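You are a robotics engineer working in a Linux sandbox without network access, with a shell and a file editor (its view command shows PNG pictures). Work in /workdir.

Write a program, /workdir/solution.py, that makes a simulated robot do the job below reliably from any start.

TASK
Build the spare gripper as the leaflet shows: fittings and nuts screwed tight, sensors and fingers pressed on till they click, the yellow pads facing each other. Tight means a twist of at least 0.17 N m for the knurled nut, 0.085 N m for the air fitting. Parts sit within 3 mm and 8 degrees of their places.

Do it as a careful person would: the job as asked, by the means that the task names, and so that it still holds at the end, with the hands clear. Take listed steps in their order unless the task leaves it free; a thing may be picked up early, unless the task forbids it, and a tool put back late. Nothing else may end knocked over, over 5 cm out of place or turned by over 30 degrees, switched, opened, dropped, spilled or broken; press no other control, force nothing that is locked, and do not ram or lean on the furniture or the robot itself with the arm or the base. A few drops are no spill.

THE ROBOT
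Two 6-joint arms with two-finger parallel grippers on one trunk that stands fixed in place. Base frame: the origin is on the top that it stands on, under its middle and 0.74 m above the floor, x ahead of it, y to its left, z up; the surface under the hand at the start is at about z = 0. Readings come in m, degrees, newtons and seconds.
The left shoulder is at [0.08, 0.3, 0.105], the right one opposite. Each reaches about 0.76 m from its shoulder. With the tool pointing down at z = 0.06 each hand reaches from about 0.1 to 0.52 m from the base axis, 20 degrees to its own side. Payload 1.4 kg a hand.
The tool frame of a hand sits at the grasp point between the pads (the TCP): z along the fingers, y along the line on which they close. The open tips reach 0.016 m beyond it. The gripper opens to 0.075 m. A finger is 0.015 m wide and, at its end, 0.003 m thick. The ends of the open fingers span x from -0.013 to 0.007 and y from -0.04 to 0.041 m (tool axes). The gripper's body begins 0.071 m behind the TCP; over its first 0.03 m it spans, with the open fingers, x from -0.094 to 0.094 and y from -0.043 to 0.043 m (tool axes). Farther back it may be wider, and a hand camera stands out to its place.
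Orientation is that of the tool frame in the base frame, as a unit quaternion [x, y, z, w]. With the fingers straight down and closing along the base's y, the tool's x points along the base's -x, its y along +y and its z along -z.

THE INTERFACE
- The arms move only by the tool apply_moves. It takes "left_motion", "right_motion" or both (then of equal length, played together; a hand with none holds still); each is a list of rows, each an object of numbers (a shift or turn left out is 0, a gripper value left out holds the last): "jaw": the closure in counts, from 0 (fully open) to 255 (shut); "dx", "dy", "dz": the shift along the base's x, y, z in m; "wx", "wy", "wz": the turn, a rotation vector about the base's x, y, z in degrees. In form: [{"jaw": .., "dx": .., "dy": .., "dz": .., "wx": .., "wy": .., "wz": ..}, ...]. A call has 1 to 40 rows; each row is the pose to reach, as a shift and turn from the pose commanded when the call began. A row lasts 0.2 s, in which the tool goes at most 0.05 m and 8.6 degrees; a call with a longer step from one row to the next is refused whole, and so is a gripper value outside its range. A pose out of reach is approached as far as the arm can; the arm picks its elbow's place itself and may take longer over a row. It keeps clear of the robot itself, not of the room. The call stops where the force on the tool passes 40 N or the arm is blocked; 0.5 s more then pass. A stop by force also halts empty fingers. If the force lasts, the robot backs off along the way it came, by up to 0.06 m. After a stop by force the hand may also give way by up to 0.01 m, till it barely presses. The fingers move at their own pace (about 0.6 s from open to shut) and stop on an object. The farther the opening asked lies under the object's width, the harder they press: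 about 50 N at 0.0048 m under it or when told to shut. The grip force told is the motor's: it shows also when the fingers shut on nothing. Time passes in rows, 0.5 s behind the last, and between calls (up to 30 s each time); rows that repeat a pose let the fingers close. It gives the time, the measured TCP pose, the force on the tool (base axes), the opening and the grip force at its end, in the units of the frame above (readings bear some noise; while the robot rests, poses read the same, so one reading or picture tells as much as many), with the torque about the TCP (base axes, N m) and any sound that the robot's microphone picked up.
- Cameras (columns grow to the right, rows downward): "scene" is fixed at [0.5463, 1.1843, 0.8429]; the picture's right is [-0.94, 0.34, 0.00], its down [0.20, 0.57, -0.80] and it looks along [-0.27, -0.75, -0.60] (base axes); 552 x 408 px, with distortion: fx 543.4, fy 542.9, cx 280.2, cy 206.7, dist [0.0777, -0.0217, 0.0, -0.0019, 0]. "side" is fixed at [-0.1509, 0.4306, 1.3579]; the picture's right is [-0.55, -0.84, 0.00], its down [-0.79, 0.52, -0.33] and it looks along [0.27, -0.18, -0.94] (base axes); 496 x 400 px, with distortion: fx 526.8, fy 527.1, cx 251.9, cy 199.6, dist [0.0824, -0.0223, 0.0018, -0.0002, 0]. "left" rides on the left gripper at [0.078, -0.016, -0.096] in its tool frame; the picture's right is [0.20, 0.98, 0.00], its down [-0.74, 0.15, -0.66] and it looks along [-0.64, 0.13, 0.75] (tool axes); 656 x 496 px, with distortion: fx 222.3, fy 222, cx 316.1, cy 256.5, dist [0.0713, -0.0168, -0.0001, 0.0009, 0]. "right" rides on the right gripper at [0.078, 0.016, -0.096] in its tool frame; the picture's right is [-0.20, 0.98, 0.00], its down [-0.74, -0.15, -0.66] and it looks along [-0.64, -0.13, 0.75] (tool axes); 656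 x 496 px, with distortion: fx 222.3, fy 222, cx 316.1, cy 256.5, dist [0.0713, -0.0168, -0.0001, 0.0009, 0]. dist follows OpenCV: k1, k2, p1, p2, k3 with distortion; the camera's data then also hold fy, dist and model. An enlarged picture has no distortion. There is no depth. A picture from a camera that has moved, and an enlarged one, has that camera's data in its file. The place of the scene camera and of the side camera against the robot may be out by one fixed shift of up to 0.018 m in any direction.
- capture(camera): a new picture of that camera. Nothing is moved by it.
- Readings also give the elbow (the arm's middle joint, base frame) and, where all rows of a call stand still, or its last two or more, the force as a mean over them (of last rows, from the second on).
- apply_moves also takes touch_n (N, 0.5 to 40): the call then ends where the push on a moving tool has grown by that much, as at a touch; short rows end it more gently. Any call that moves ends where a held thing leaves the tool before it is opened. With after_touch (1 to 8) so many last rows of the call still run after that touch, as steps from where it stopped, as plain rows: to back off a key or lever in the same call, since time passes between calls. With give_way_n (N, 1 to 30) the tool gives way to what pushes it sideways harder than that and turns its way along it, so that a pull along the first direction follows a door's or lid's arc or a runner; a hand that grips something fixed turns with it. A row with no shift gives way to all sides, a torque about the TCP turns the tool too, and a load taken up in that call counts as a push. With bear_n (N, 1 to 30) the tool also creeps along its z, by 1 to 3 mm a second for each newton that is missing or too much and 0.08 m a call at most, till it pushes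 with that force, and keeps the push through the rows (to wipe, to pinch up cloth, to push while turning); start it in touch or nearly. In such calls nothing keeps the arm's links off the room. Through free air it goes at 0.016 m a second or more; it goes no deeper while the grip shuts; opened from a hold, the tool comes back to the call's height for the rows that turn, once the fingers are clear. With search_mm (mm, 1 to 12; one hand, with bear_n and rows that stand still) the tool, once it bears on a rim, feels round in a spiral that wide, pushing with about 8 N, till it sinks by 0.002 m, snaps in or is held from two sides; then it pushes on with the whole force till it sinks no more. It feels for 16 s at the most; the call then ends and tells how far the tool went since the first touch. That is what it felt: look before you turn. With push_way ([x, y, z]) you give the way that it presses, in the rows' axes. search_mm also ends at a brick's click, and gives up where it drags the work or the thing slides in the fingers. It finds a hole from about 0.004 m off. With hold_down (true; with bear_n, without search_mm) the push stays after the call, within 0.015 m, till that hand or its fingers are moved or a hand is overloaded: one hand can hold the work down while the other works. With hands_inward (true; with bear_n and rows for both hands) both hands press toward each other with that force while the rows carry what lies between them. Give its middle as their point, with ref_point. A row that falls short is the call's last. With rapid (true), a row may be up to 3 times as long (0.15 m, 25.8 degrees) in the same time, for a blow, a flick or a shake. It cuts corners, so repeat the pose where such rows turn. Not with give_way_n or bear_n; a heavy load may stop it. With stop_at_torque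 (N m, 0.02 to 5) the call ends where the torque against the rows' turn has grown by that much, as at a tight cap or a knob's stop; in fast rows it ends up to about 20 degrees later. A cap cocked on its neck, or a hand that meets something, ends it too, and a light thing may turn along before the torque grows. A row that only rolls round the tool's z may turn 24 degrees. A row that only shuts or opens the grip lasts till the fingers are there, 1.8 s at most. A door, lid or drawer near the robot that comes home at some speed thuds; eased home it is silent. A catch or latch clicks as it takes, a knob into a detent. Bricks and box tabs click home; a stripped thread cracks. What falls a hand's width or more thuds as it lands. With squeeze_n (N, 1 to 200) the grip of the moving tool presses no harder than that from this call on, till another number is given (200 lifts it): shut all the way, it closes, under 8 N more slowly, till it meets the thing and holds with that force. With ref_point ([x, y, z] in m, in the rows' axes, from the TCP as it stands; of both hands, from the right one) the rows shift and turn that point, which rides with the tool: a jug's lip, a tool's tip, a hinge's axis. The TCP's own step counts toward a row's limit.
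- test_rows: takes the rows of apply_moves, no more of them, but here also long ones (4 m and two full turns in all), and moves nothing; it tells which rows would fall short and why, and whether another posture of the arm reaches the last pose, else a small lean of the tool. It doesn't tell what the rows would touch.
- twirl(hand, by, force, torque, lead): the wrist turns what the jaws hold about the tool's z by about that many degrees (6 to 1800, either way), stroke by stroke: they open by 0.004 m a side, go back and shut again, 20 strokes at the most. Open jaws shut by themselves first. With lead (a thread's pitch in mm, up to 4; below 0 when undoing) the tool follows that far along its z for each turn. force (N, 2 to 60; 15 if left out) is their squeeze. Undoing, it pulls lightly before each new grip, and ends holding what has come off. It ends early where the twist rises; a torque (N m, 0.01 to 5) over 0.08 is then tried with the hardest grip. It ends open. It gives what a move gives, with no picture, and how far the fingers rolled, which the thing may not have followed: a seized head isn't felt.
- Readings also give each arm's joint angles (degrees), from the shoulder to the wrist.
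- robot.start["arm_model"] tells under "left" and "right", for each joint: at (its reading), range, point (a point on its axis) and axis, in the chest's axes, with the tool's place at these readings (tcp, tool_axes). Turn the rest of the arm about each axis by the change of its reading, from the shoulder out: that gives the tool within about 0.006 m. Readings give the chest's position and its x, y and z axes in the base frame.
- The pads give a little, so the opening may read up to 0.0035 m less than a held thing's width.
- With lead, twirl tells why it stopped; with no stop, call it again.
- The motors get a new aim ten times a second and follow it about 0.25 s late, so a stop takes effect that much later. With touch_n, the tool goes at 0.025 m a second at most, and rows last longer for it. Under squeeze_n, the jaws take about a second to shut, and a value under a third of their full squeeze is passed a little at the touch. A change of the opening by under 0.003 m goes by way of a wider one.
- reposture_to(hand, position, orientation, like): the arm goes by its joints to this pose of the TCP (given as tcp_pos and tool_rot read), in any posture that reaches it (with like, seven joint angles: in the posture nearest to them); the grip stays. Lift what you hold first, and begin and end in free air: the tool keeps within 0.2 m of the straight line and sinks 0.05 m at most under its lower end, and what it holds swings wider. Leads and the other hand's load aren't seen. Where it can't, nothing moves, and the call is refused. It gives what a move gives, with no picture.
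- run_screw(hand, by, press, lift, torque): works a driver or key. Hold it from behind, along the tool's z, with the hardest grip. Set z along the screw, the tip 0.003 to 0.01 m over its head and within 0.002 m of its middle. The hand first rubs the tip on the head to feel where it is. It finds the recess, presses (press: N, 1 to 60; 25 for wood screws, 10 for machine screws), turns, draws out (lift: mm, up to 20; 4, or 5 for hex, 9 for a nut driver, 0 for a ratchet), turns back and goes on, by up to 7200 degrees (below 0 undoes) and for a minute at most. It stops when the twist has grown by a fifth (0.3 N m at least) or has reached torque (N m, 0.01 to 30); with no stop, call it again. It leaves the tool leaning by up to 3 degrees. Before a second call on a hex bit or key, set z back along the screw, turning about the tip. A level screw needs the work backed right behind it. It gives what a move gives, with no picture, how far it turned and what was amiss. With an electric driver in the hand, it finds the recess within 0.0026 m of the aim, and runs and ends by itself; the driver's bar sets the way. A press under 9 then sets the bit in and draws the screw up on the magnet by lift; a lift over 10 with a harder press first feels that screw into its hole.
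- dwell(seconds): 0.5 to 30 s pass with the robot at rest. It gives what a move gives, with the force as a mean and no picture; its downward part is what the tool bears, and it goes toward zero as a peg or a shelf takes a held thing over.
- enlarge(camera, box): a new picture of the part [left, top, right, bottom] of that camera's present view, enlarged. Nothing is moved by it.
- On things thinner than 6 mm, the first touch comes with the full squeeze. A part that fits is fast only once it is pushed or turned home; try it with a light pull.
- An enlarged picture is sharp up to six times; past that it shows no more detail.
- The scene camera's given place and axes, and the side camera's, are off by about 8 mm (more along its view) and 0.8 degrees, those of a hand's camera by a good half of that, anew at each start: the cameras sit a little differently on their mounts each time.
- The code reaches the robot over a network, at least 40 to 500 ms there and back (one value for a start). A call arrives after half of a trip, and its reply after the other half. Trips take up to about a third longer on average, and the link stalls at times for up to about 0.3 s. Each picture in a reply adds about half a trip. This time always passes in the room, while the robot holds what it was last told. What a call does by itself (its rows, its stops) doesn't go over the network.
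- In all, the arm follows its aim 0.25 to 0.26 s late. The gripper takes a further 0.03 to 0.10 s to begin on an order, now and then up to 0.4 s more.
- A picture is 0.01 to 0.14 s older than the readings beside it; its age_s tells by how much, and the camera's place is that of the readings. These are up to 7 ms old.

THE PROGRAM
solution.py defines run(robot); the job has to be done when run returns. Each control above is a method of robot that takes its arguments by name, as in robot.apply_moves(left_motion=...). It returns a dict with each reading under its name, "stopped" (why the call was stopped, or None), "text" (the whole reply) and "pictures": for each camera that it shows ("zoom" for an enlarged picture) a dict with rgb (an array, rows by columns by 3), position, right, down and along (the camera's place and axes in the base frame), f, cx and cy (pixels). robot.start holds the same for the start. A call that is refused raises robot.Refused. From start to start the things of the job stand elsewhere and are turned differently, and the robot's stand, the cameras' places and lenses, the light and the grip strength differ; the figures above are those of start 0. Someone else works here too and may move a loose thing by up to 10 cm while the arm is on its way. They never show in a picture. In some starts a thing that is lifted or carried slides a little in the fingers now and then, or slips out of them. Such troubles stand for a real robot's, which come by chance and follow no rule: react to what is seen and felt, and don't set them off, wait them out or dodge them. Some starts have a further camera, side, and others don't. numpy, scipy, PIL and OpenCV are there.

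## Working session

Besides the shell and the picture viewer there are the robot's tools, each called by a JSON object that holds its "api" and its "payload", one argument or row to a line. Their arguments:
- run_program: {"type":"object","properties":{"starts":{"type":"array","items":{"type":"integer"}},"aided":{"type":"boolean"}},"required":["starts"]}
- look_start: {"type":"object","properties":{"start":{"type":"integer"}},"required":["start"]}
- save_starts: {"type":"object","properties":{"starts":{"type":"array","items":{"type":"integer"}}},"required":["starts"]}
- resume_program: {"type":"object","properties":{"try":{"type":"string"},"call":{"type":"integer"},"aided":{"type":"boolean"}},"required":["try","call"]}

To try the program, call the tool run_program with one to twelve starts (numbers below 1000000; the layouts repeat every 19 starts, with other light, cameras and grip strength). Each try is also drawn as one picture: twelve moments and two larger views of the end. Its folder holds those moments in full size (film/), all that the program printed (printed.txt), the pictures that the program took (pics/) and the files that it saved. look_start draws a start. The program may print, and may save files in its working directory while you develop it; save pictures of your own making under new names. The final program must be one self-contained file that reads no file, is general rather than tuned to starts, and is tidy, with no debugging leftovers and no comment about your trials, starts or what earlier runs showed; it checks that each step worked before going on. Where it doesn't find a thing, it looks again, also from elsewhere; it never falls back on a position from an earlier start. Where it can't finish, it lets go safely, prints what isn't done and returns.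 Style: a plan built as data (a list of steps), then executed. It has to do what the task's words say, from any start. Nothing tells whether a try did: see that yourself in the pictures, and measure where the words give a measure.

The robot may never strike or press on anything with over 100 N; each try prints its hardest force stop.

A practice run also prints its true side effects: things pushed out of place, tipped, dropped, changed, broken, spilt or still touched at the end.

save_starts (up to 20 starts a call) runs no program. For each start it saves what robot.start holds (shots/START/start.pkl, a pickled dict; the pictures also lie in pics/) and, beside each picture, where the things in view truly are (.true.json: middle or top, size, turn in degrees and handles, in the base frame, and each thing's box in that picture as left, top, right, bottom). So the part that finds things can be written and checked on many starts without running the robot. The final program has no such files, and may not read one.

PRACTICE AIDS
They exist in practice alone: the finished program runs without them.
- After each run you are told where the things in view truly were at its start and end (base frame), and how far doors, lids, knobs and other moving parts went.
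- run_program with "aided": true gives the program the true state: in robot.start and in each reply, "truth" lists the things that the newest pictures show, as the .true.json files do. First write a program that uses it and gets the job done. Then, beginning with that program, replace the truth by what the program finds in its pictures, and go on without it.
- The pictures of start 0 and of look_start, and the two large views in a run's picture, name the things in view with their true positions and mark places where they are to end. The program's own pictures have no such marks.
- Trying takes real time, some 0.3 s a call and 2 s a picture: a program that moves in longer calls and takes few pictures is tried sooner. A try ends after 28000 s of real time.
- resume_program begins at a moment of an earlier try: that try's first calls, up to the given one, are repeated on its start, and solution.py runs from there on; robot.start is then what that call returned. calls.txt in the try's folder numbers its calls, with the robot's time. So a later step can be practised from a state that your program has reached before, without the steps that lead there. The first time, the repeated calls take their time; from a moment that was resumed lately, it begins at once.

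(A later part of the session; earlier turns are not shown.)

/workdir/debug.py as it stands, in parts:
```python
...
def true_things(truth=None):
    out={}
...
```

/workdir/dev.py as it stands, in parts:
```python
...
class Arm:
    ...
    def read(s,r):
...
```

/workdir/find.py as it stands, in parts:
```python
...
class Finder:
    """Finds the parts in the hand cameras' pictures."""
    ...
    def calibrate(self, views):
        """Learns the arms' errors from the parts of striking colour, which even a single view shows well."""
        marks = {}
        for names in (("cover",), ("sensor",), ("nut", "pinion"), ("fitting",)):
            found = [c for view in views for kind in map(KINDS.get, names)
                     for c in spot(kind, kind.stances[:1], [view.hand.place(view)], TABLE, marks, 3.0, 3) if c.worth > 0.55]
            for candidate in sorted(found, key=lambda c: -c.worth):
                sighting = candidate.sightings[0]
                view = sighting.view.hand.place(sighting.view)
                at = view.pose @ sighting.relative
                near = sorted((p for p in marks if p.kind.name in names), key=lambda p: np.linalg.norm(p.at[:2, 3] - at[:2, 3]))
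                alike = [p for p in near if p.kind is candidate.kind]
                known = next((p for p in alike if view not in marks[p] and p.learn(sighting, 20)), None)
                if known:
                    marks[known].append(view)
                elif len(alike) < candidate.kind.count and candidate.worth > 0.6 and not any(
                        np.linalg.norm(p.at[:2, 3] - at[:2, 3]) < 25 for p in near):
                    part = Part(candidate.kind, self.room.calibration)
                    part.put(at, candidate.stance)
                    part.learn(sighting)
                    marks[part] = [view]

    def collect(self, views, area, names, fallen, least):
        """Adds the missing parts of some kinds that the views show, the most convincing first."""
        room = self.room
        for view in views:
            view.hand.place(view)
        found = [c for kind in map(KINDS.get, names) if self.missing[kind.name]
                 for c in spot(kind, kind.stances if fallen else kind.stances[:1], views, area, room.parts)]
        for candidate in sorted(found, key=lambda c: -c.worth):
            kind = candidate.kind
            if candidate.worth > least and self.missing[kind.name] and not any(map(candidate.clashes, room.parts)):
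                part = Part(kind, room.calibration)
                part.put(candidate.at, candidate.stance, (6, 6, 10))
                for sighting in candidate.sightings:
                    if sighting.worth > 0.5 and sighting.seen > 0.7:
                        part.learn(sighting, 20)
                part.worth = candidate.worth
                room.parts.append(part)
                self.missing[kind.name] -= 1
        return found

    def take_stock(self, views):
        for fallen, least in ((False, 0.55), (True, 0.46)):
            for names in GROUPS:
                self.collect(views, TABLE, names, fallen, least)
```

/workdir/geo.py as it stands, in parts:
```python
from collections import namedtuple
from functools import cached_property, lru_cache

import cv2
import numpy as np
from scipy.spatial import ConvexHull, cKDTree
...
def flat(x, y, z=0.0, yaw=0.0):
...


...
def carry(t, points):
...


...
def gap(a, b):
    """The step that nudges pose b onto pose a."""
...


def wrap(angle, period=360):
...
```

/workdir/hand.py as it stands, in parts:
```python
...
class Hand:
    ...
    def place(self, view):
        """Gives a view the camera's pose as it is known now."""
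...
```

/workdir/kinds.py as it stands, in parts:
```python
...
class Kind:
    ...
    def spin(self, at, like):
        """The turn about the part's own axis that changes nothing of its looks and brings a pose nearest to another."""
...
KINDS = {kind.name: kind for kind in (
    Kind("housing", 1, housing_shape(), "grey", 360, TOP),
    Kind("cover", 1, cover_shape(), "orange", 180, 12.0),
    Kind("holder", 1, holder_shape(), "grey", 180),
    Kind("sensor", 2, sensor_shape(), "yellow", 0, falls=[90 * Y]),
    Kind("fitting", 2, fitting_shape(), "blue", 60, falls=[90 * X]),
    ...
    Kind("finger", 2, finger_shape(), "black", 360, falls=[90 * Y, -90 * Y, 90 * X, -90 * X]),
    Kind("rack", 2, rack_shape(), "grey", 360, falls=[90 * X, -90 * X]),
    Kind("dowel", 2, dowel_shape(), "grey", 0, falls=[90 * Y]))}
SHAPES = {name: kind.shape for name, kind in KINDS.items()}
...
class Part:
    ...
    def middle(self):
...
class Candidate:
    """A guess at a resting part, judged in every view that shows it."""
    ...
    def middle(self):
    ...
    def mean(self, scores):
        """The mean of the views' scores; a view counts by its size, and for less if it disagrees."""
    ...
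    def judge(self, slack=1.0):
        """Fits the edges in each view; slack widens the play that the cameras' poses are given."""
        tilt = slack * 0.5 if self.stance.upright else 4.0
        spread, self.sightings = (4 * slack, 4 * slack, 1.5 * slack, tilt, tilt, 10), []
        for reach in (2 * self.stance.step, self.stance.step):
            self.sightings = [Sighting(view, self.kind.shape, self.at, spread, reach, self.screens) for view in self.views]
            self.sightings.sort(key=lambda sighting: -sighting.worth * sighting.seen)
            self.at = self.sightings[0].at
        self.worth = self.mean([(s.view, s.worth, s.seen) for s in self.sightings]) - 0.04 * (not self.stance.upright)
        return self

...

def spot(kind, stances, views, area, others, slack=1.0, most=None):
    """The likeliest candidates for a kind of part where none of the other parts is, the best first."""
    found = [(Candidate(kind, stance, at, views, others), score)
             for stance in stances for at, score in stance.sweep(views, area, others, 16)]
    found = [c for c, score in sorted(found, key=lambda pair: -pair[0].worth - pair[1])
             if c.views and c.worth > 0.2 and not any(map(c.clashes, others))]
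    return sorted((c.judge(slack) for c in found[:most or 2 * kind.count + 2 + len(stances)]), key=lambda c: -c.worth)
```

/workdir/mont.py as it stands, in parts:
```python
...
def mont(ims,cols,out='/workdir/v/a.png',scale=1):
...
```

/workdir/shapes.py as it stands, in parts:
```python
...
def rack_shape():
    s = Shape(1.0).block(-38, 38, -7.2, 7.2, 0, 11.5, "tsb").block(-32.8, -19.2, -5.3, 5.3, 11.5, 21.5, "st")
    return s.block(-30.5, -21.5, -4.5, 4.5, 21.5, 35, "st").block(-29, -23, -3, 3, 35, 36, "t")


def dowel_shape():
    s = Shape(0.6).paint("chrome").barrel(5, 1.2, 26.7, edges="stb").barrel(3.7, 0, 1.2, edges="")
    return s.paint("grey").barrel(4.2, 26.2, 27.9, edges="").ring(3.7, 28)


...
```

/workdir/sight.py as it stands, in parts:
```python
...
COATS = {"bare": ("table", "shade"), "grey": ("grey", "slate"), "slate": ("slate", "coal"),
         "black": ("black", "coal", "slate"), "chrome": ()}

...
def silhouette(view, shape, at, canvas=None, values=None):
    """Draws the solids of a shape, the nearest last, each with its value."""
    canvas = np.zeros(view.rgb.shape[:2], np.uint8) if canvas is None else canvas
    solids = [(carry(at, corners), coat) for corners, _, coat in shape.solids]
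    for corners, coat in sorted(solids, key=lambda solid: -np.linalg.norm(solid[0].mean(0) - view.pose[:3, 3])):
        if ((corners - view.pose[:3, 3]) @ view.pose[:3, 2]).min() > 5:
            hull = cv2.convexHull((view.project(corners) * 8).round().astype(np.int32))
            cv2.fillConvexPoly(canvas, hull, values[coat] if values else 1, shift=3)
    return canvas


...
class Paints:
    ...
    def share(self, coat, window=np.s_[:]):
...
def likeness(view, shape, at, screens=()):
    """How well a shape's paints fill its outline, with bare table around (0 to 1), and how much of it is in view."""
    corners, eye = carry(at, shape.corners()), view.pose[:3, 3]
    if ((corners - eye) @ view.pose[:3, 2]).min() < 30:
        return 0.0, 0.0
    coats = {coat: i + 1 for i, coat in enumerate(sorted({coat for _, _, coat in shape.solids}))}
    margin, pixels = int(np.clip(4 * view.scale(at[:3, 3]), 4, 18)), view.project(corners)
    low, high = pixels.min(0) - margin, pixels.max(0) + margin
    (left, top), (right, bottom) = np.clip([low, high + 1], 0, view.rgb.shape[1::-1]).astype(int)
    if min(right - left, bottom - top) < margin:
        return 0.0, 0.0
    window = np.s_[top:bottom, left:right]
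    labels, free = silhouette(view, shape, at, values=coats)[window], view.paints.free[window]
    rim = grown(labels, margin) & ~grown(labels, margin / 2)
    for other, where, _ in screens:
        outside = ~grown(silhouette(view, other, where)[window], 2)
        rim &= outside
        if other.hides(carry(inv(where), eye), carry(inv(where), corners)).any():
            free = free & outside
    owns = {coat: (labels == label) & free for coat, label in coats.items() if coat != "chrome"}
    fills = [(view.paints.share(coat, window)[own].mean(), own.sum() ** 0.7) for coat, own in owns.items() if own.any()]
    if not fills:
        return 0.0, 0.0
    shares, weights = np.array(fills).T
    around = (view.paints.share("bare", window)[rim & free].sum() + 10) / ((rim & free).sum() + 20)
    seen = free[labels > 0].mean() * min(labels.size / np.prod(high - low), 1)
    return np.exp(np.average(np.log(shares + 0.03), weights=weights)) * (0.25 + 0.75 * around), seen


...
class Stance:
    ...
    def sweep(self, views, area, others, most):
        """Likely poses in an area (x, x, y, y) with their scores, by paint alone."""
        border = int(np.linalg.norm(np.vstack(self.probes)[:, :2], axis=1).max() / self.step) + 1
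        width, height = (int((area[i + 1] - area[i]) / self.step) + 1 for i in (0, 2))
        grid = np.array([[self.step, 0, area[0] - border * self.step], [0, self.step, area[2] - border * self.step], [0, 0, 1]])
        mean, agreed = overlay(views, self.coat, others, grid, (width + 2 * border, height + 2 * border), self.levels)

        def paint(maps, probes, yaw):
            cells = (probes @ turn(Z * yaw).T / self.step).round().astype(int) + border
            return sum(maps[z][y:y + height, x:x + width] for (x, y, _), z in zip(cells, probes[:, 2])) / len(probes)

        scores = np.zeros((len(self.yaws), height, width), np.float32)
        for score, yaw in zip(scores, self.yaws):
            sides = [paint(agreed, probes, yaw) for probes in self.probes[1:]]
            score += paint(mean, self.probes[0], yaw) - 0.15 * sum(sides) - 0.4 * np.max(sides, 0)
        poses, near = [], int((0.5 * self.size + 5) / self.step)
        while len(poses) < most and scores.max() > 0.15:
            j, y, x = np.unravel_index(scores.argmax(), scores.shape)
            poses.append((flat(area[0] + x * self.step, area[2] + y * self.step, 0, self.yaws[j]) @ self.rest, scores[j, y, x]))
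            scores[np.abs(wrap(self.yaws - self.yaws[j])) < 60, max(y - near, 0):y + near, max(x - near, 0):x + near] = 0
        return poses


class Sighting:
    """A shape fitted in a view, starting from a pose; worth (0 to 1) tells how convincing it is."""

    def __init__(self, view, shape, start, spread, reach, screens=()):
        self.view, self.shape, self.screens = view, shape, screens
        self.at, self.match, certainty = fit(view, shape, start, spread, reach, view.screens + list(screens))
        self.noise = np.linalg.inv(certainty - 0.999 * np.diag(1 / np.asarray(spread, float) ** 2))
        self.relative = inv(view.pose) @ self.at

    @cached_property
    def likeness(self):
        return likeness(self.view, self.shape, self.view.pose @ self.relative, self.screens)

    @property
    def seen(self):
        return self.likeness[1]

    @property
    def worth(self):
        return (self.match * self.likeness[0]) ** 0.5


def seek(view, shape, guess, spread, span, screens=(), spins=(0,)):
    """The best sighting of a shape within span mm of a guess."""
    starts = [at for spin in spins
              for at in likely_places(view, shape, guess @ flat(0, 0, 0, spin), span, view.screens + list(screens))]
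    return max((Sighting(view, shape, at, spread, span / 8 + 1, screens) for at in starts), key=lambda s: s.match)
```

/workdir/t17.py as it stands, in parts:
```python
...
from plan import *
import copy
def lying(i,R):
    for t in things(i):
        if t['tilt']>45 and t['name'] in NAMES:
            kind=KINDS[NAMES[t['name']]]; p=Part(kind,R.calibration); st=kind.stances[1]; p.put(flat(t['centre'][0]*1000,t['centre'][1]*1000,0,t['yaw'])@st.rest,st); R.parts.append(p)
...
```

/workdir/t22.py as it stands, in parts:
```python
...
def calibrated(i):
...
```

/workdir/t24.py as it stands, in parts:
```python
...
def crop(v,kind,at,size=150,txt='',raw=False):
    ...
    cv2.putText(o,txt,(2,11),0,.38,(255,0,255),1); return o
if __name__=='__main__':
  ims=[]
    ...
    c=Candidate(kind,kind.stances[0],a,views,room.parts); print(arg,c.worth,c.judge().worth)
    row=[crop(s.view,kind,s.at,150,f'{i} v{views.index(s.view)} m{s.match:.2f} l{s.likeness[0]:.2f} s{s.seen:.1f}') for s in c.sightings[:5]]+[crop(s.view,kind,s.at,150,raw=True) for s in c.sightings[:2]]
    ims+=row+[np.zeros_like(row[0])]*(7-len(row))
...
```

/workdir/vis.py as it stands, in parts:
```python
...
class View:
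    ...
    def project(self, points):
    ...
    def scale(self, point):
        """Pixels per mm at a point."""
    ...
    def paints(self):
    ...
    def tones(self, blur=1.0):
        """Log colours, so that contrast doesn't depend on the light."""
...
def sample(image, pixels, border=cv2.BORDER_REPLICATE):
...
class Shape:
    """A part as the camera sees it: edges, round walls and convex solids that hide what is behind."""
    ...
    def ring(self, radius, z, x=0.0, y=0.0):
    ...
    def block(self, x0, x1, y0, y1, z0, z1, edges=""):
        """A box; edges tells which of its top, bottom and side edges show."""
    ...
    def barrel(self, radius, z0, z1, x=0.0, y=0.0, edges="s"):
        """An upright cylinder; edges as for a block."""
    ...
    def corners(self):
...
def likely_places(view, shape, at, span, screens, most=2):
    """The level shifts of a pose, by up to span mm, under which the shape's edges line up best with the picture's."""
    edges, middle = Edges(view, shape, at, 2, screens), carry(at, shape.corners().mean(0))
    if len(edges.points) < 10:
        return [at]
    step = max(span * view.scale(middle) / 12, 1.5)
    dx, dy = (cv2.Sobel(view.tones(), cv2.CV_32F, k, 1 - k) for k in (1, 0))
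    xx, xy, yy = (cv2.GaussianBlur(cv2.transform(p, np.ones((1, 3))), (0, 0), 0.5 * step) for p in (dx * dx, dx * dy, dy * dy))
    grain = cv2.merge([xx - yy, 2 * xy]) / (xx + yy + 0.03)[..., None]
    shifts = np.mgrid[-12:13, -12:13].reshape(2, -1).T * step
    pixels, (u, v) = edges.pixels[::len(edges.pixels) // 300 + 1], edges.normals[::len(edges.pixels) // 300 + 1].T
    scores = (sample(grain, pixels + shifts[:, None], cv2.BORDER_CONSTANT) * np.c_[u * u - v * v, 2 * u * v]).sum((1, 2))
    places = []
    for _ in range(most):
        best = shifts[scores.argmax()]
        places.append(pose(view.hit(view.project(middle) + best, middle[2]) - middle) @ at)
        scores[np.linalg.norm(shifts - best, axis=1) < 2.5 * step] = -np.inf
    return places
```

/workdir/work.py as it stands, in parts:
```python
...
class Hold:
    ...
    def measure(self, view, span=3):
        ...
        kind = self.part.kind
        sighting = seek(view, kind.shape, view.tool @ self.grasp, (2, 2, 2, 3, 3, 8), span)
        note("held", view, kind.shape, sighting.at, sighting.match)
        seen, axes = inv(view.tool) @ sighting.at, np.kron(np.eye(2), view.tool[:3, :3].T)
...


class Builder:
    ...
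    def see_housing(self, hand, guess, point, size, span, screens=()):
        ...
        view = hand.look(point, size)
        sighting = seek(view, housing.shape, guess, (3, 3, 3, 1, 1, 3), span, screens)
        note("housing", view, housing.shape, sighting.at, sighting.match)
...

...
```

```bash
cd /workdir && python3 - <<'EOF'
s=open('sight.py').read()
a=s.index('        poses, near = [], int('); b=s.index('class Sighting:')
s=s[:a]+'''        spots, near = [], int((0.5 * self.size + 5) / self.step)
        while len(spots) < most and scores.max() > 0.2:
            _, y, x = np.unravel_index(scores.argmax(), scores.shape)
            top, left = max(y - near, 0), max(x - near, 0)
            local, poses = scores[:, top:y + near, left:x + near], []
            spots.append((local.max(), poses))
            while len(poses) < 6 and local.max() > 0.7 * spots[-1][0]:
                j, y, x = np.unravel_index(local.argmax(), local.shape)
                poses.append(flat(area[0] + (left + x) * self.step, area[2] + (top + y) * self.step, 0, self.yaws[j]) @ self.rest)
                local[np.abs(wrap(self.yaws - self.yaws[j])) < 25] = 0
            local[:] = 0
        return spots


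'''+s[b:]
s=s.replace('"""Likely poses in an area (x, x, y, y) with their scores, by paint alone."""','"""Likely spots in an area (x, x, y, y) by paint alone: for each its score and a few poses."""')
s=s.replace('''def seek(view, shape, guess, spread, span, screens=(), spins=(0,)):
    """The best sighting of a shape within span mm of a guess."""''','''def seek(view, shape, guess, spread, span, screens=(), spins=(0,), by="worth"):
    """The best sighting of a shape within span mm of a guess."""''').replace("key=lambda s: s.match)","key=attrgetter(by))")
open('sight.py','w').write(s)
s=open('geo.py').read()
s=s.replace("import cv2\n","import cv2\n",1).replace("lru_cache\n","lru_cache\nfrom operator import attrgetter\n",1)
open('geo.py','w').write(s)
s=open('vis.py').read()
s=s.replace('''    dx, dy = (cv2.Sobel(view.tones(), cv2.CV_32F, k, 1 - k) for k in (1, 0))''','''    corner = (edges.pixels.min(0) - 14 * step).clip(0).astype(int)
    right, bottom = (edges.pixels.max(0) + 14 * step).astype(int)
    dx, dy = (cv2.Sobel(view.tones()[corner[1]:bottom, corner[0]:right], cv2.CV_32F, k, 1 - k) for k in (1, 0))''')
s=s.replace("sample(grain, pixels + shifts[:, None]","sample(grain, pixels - corner + shifts[:, None]")
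s=s.replace('''    step = max(span * view.scale(middle) / 12, 1.5)
''','''    count = int(np.clip(span * view.scale(middle) / 1.5, 2, 12))
    step = span * view.scale(middle) / count
''').replace("14 * step","(count + 2) * step").replace("np.mgrid[-12:13, -12:13]","np.mgrid[-count:count + 1, -count:count + 1]")
open('vis.py','w').write(s)
s=open('kinds.py').read()
a=s.index('        for reach in (2 * self.stance.step'); b=s.index('        self.worth = self.mean([(s.view')
s=s[:a]+'''        merit, step = lambda sighting: sighting.worth * sighting.seen, self.stance.step
        first = [seek(view, self.kind.shape, self.at, spread, 2 * step + 4, self.screens) for view in self.views]
        self.at = max(first, key=merit).at
        for own in first:
            shared = Sighting(own.view, self.kind.shape, self.at, spread, step, self.screens)
            near = np.abs(gap(own.at @ self.kind.spin(own.at, self.at), self.at)).max() < 7
            self.sightings.append(max(own, shared, key=merit) if near else shared)
        self.sightings.sort(key=merit, reverse=True)
'''+s[b:]
a=s.index('    found = [(Candidate(kind, stance, at')
s=s[:a]+'''    spots = []
    for stance in stances:
        for score, poses in stance.sweep(views, area, others, 4 * kind.count + 12 * (stance.size < 15)):
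            guesses = sorted((Candidate(kind, stance, at, views, others) for at in poses), key=lambda c: -c.worth)
            if guesses[0].worth > 0.2 and not any(map(guesses[0].clashes, others)):
                spots.append((score + guesses[0].worth, [c for c in guesses[:2] if c.views and c.worth > 0.8 * guesses[0].worth]))
    spots.sort(key=lambda pair: -pair[0])
    return sorted((c.judge(slack) for _, guesses in spots[:most] for c in guesses), key=lambda c: -c.worth)
'''
s=s.replace("slack=1.0, most=None):","most, slack=1.0):")
open('kinds.py','w').write(s)
s=open('find.py').read()
s=s.replace("TABLE, marks, 3.0, 3)","TABLE, marks, 3, 3.0)").replace("views, area, room.parts)]","views, area, room.parts,\n                               self.missing[kind.name] + (12 if kind.name == 'dowel' else 3))]")
s=s.replace("if candidate.worth > least and","if candidate.worth > least + 0.06 * (not candidate.stance.upright) and")
open('find.py','w').write(s)
s=open('work.py').read()
s=s.replace("(2, 2, 2, 3, 3, 8), span)","(2, 2, 2, 3, 3, 8), span, by='match')").replace("(3, 3, 3, 1, 1, 3), span, screens)","(3, 3, 3, 1, 1, 3), span, screens, by='match')")
open('work.py','w').write(s)
EOF
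cat > r21.sh <<'EOF'
export OMP_NUM_THREADS=1; (python3 t21.py 0 1 2 3 4 5 6 7 8 9 > v/o1.txt 2>&1 &  python3 t21.py 10 11 12 13 14 15 16 17 18 > v/o2.txt 2>&1; wait); cat v/o1.txt v/o2.txt | sed -E 's/\(d999,y[0-9]*\)//; s/ [a-z]{3}(6|7|8)[0-9]( |$)/ /g; s/ [a-z]{3}(6|7|8)[0-9]( |$)/ /g;s/ [a-z]{3}(6|7|8)[0-9]( |$)/ /g;s/ [a-z]{3}(6|7|8)[0-9]( |$)/ /g'
EOF
bash r21.sh
```

```text
0 9+32s fin65(d6,y1) dow~53(d540,y0) rac51 MISSED [('rack', [187, 452]), ('dowel', [200, -91])]
1 10+22s rac58 MISSED []
2 8+19s rac58(d0,y179) dow57 MISSED [('rack', [457, 390])]
3 9+26s rac58 rac56 MISSED [('dowel', [475, -73]), ('dowel', [421, -395])]
4 9+20s sen58(d9,y0) fin56(d2,y9) rac59 dow56 MISSED []
5 8+23s hou59 fin61(d7,y0) rac59 MISSED [('dowel', [489, -106])]
6 9+22s rac58 rac56 MISSED [('fitting', [311, -522])]
7 8+26s rac46 MISSED [('rack', [25, 444])]
8 8+22s dow57 rac55 dow~55(d472,y0) MISSED [('dowel', [340, -449])]
9 7+24s dow57 rac53 rac50 MISSED []
10 9+26s dow59 MISSED [('rack', [325, 569]), ('rack', [124, 450])]
11 11+34s sen63(d8,y0) dow59 fin52 rac52 MISSED []
12 8+22s fit59 fit55 dow57 rac49 MISSED []
13 9+34s fit51 rac54 MISSED [('finger', [539, 423])]
14 8+29s fin73(d2,y16) fin47(d2,y35) rac51 MISSED []
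15 9+23s hou58 fit57 rac56 fit55 MISSED []
16 8+25s dow56 rac50 MISSED []
17 9+30s hou58 fit56 fin63(d8,y30) fit52 fin~69 rac49 MISSED []
18 8+22s rac56(d2,y179) dow~58(d356,y0) MISSED [('dowel', [345, -201]), ('rack', [265, 346])]
```

```bash
cd /workdir && python3 - <<'EOF'
s=open('t24.py').read()
s=s.replace("+[crop(s.view,kind,s.at,150,raw=True) for s in c.sightings[:2]]","+[crop(s.view,kind,s.at,150,raw=True) for s in c.sightings[:1]]+[crop(painted(s.view,kind.stances[0].coat),kind,s.at,150,raw=True) for s in c.sightings[:2]]").replace("c.sightings[:5]","c.sightings[:4]")
s=s.replace("if __name__","import copy\ndef painted(v,coat):\n    w=copy.copy(v); w.rgb=np.dstack([v.paints.share(coat),v.paints.share('bare'),v.paints.share('mirror')]); w.rgb=(w.rgb.clip(0,1)**1.6*255).astype(np.uint8); return w\nif __name__")
open('t24.py','w').write(s)
EOF
OMP_NUM_THREADS=1 python3 t24.py 0:rack:187 2:rack:457 18:rack:265 12:rack:320 3:dowel:421 8:dowel:340 5:dowel:489
```

```text
0:rack:187 0.3557931423158941 0.5258246599445379
2:rack:457 0.3315901559784923 0.4967073007688291
18:rack:265 0.3772191260225029 0.5461620022699233
12:rack:320 0.3482471324152055 0.4891021384088393
3:dowel:421 0.41766366769360397 0.5067700963768521
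8:dowel:340 0.584893572416373 0.5454777316837428
5:dowel:489 0.49191486192509204 0.48897979115651863
```

View /workdir/v/a.png

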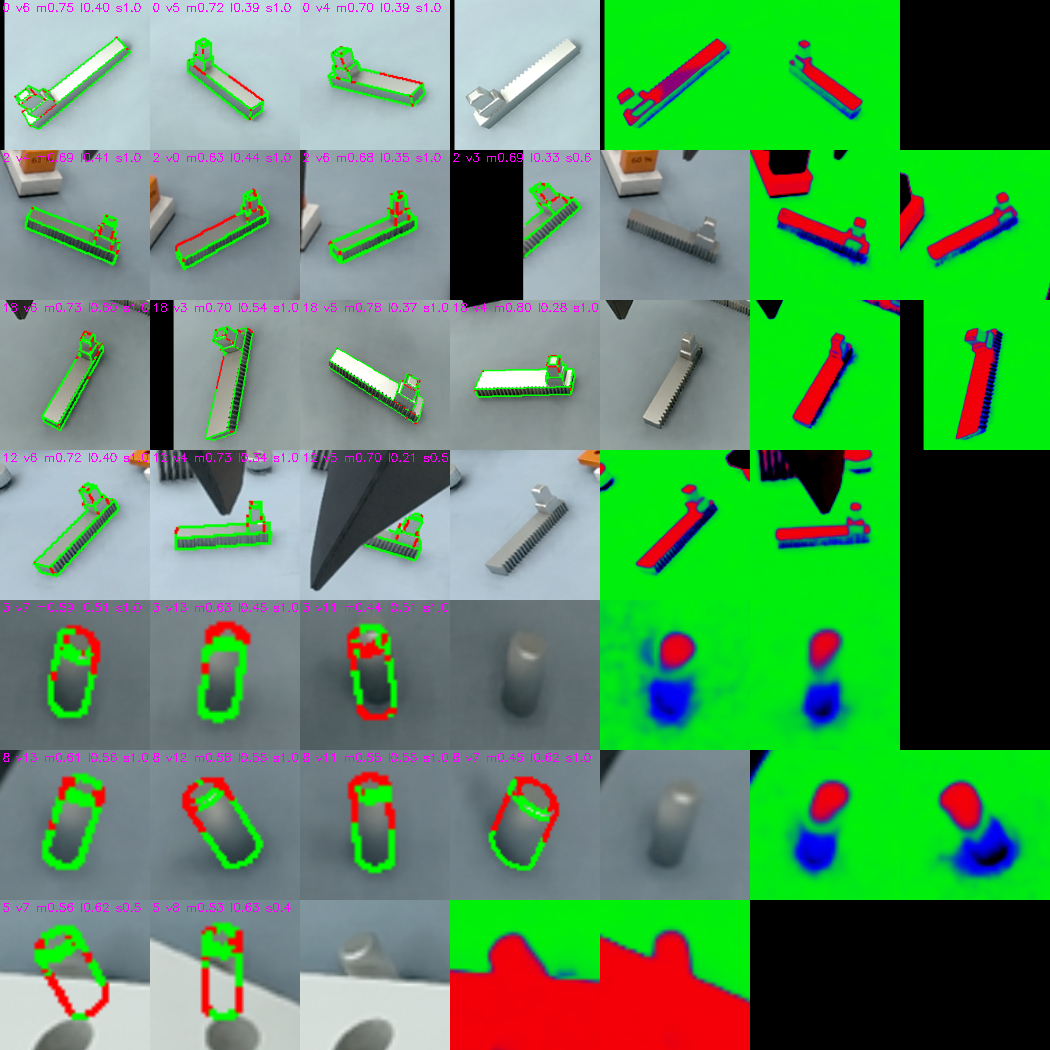

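```bash
cd /workdir && python3 - <<'EOF'
s=open('sight.py').read()
s=s.replace('''"black": ("black", "coal", "slate"), "chrome": ()}''','''"black": ("black", "coal", "slate"), "steel": ("grey", "slate"), "chrome": ()}''')
s=s.replace('''    """Draws the solids of a shape, the nearest last, each with its value."""''','''    """Draws the solids of a shape, the nearest last, each with its paint's value. Steel mirrors but on its top."""''')
s=s.replace('''            hull = cv2.convexHull((view.project(corners) * 8).round().astype(np.int32))
            cv2.fillConvexPoly(canvas, hull, values[coat] if values else 1, shift=3)
''','''            pixels = (view.project(corners) * 8).round().astype(np.int32)
            if values and coat == "steel":
                cv2.fillConvexPoly(canvas, cv2.convexHull(pixels), values["chrome"], shift=3)
                pixels = pixels[corners[:, 2] > corners[:, 2].max() - min(3.0, 0.5 * np.ptp(corners[:, 2]))]
            cv2.fillConvexPoly(canvas, cv2.convexHull(pixels), values[coat] if values else 1, shift=3)
''')
s=s.replace("enumerate(sorted({coat for _, _, coat in shape.solids}))","enumerate(sorted({coat for _, _, coat in shape.solids} | {\"chrome\"}))")
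open('sight.py','w').write(s)
s=open('shapes.py').read()
s=s.replace('''    s = Shape(1.0).block(-38, 38, -7.2, 7.2, 0, 11.5, "tsb").block(''','''    s = Shape(1.0).paint("steel").block(-38, 38, -7.2, 7.2, 0, 11.5, "tsb").block(''')
s=s.replace('''    s = Shape(0.6).paint("chrome").barrel(5, 1.2, 26.7, edges="stb").barrel(3.7, 0, 1.2, edges="")
    return s.paint("grey").barrel(4.2, 26.2, 27.9, edges="").ring(3.7, 28)''','''    return Shape(0.6).paint("steel").barrel(5, 1.2, 26.7, edges="stb").ring(3.7, 28).barrel(3.7, 0, 28, edges="")''')
open('shapes.py','w').write(s)
s=open('kinds.py').read()
s=s.replace('rack_shape(), "grey"','rack_shape(), "steel"').replace('dowel_shape(), "grey"','dowel_shape(), "steel"')
open('kinds.py','w').write(s)
s=open('find.py').read()
s=s.replace("((False, 0.55), (True, 0.46))","((False, 0.55), (False, 0.47), (True, 0.48))")
open('find.py','w').write(s)
EOF
bash r21.sh
```

```text
0 9+27s fin65(d6,y1) dow58 dow57 MISSED []
1 10+26s dow64 MISSED []
2 10+25s dow54 MISSED []
3 9+25s dow57(d338,y0) dow52(d259,y0) MISSED [('dowel', [475, -73]), ('dowel', [421, -395])]
4 9+22s sen58(d9,y0) fin56(d2,y10) dow52 MISSED []
5 9+25s hou59 fin61(d7,y0) dow59 MISSED [('dowel', [489, -106])]
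6 9+27s dow59 dow57 MISSED [('fitting', [311, -522])]
7 9+24s dow57 MISSED [('rack', [25, 444])]
8 7+19s dow55(d6,y0) dow50 MISSED []
9 7+20s dow56 dow53 MISSED []
10 10+34s dow58 MISSED [('rack', [124, 450])]
11 11+29s sen63(d8,y0) dow57 fin52 MISSED []
12 10+22s fit59 fit55 dow59 dow53 MISSED []
13 9+24s dow57 fit51 fin54(d1,y13) MISSED []
14 8+29s fin73(d2,y16) MISSED [('finger', [-3, 420])]
15 9+25s hou58 fit57 dow59 fit55 MISSED []
16 10+23s dow59 dow51 MISSED []
17 7+19s hou58 fit56 fin63(d7,y30) dow59 dow59 fit53 fin50(d104,y28) MISSED [('finger', [151, 411])]
18 8+18s rac64 MISSED []
```

```bash
cd /workdir && cat > t26.py <<'EOF'
from t24 import *
ims=[]
for arg in sys.argv[1:]:
    i,name,fallen=arg.split(':'); room,views=calibrated(int(i)); kind=KINDS[name]; F=Finder(room); T=true_things(int(i))
    for g in GROUPS:
        F.collect(views,TABLE,[n for n in g if n!=name],False,.55)
    for v in views: v.hand.place(v)
    dist=lambda m:min(np.linalg.norm(carry(a,kind.middle)[:2]-m[:2]) for k,a,_ in T if k==name)
    C=spot(kind,kind.stances[1:] if int(fallen) else kind.stances[:1],views,TABLE,room.parts,14); print(arg,[(round(c.worth,2),int(dist(c.middle))) for c in C[:6]])
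    for c in [c for c in C if dist(c.middle)>12][:2]:
        row=[crop(s.view,kind,s.at,130,f'{i} v{views.index(s.view)} m{s.match:.2f} l{s.likeness[0]:.2f}') for s in c.sightings[:2]]+[crop(s.view,kind,s.at,130,f'{c.worth:.2f} n{len(c.views)} {c.middle[:2].round()}',raw=True) for s in c.sightings[:2]]
        ims+=row+[np.zeros_like(row[0])]*(4-len(row))
mont(ims,8,scale=1)
EOF
OMP_NUM_THREADS=1 python3 t26.py 3:dowel:0 8:dowel:1 18:dowel:1 0:dowel:1
```

```text
3:dowel:0 [(np.float64(0.57), 340), (np.float64(0.52), 255), (np.float64(0.48), 4), (np.float64(0.43), 548), (np.float64(0.37), 382), (np.float64(0.37), 632)]
8:dowel:1 [(np.float64(0.44), 795), (np.float64(0.43), 837), (np.float64(0.42), 796), (np.float64(0.42), 880), (np.float64(0.41), 802), (np.float64(0.4), 2)]
18:dowel:1 [(np.float64(0.5), 696), (np.float64(0.49), 665), (np.float64(0.46), 673), (np.float64(0.45), 669), (np.float64(0.44), 520), (np.float64(0.37), 631)]
0:dowel:1 [(np.float64(0.47), 361), (np.float64(0.45), 233), (np.float64(0.45), 236), (np.float64(0.33), 373), (np.float64(0.28), 216), (np.float64(0.25), 408)]
```

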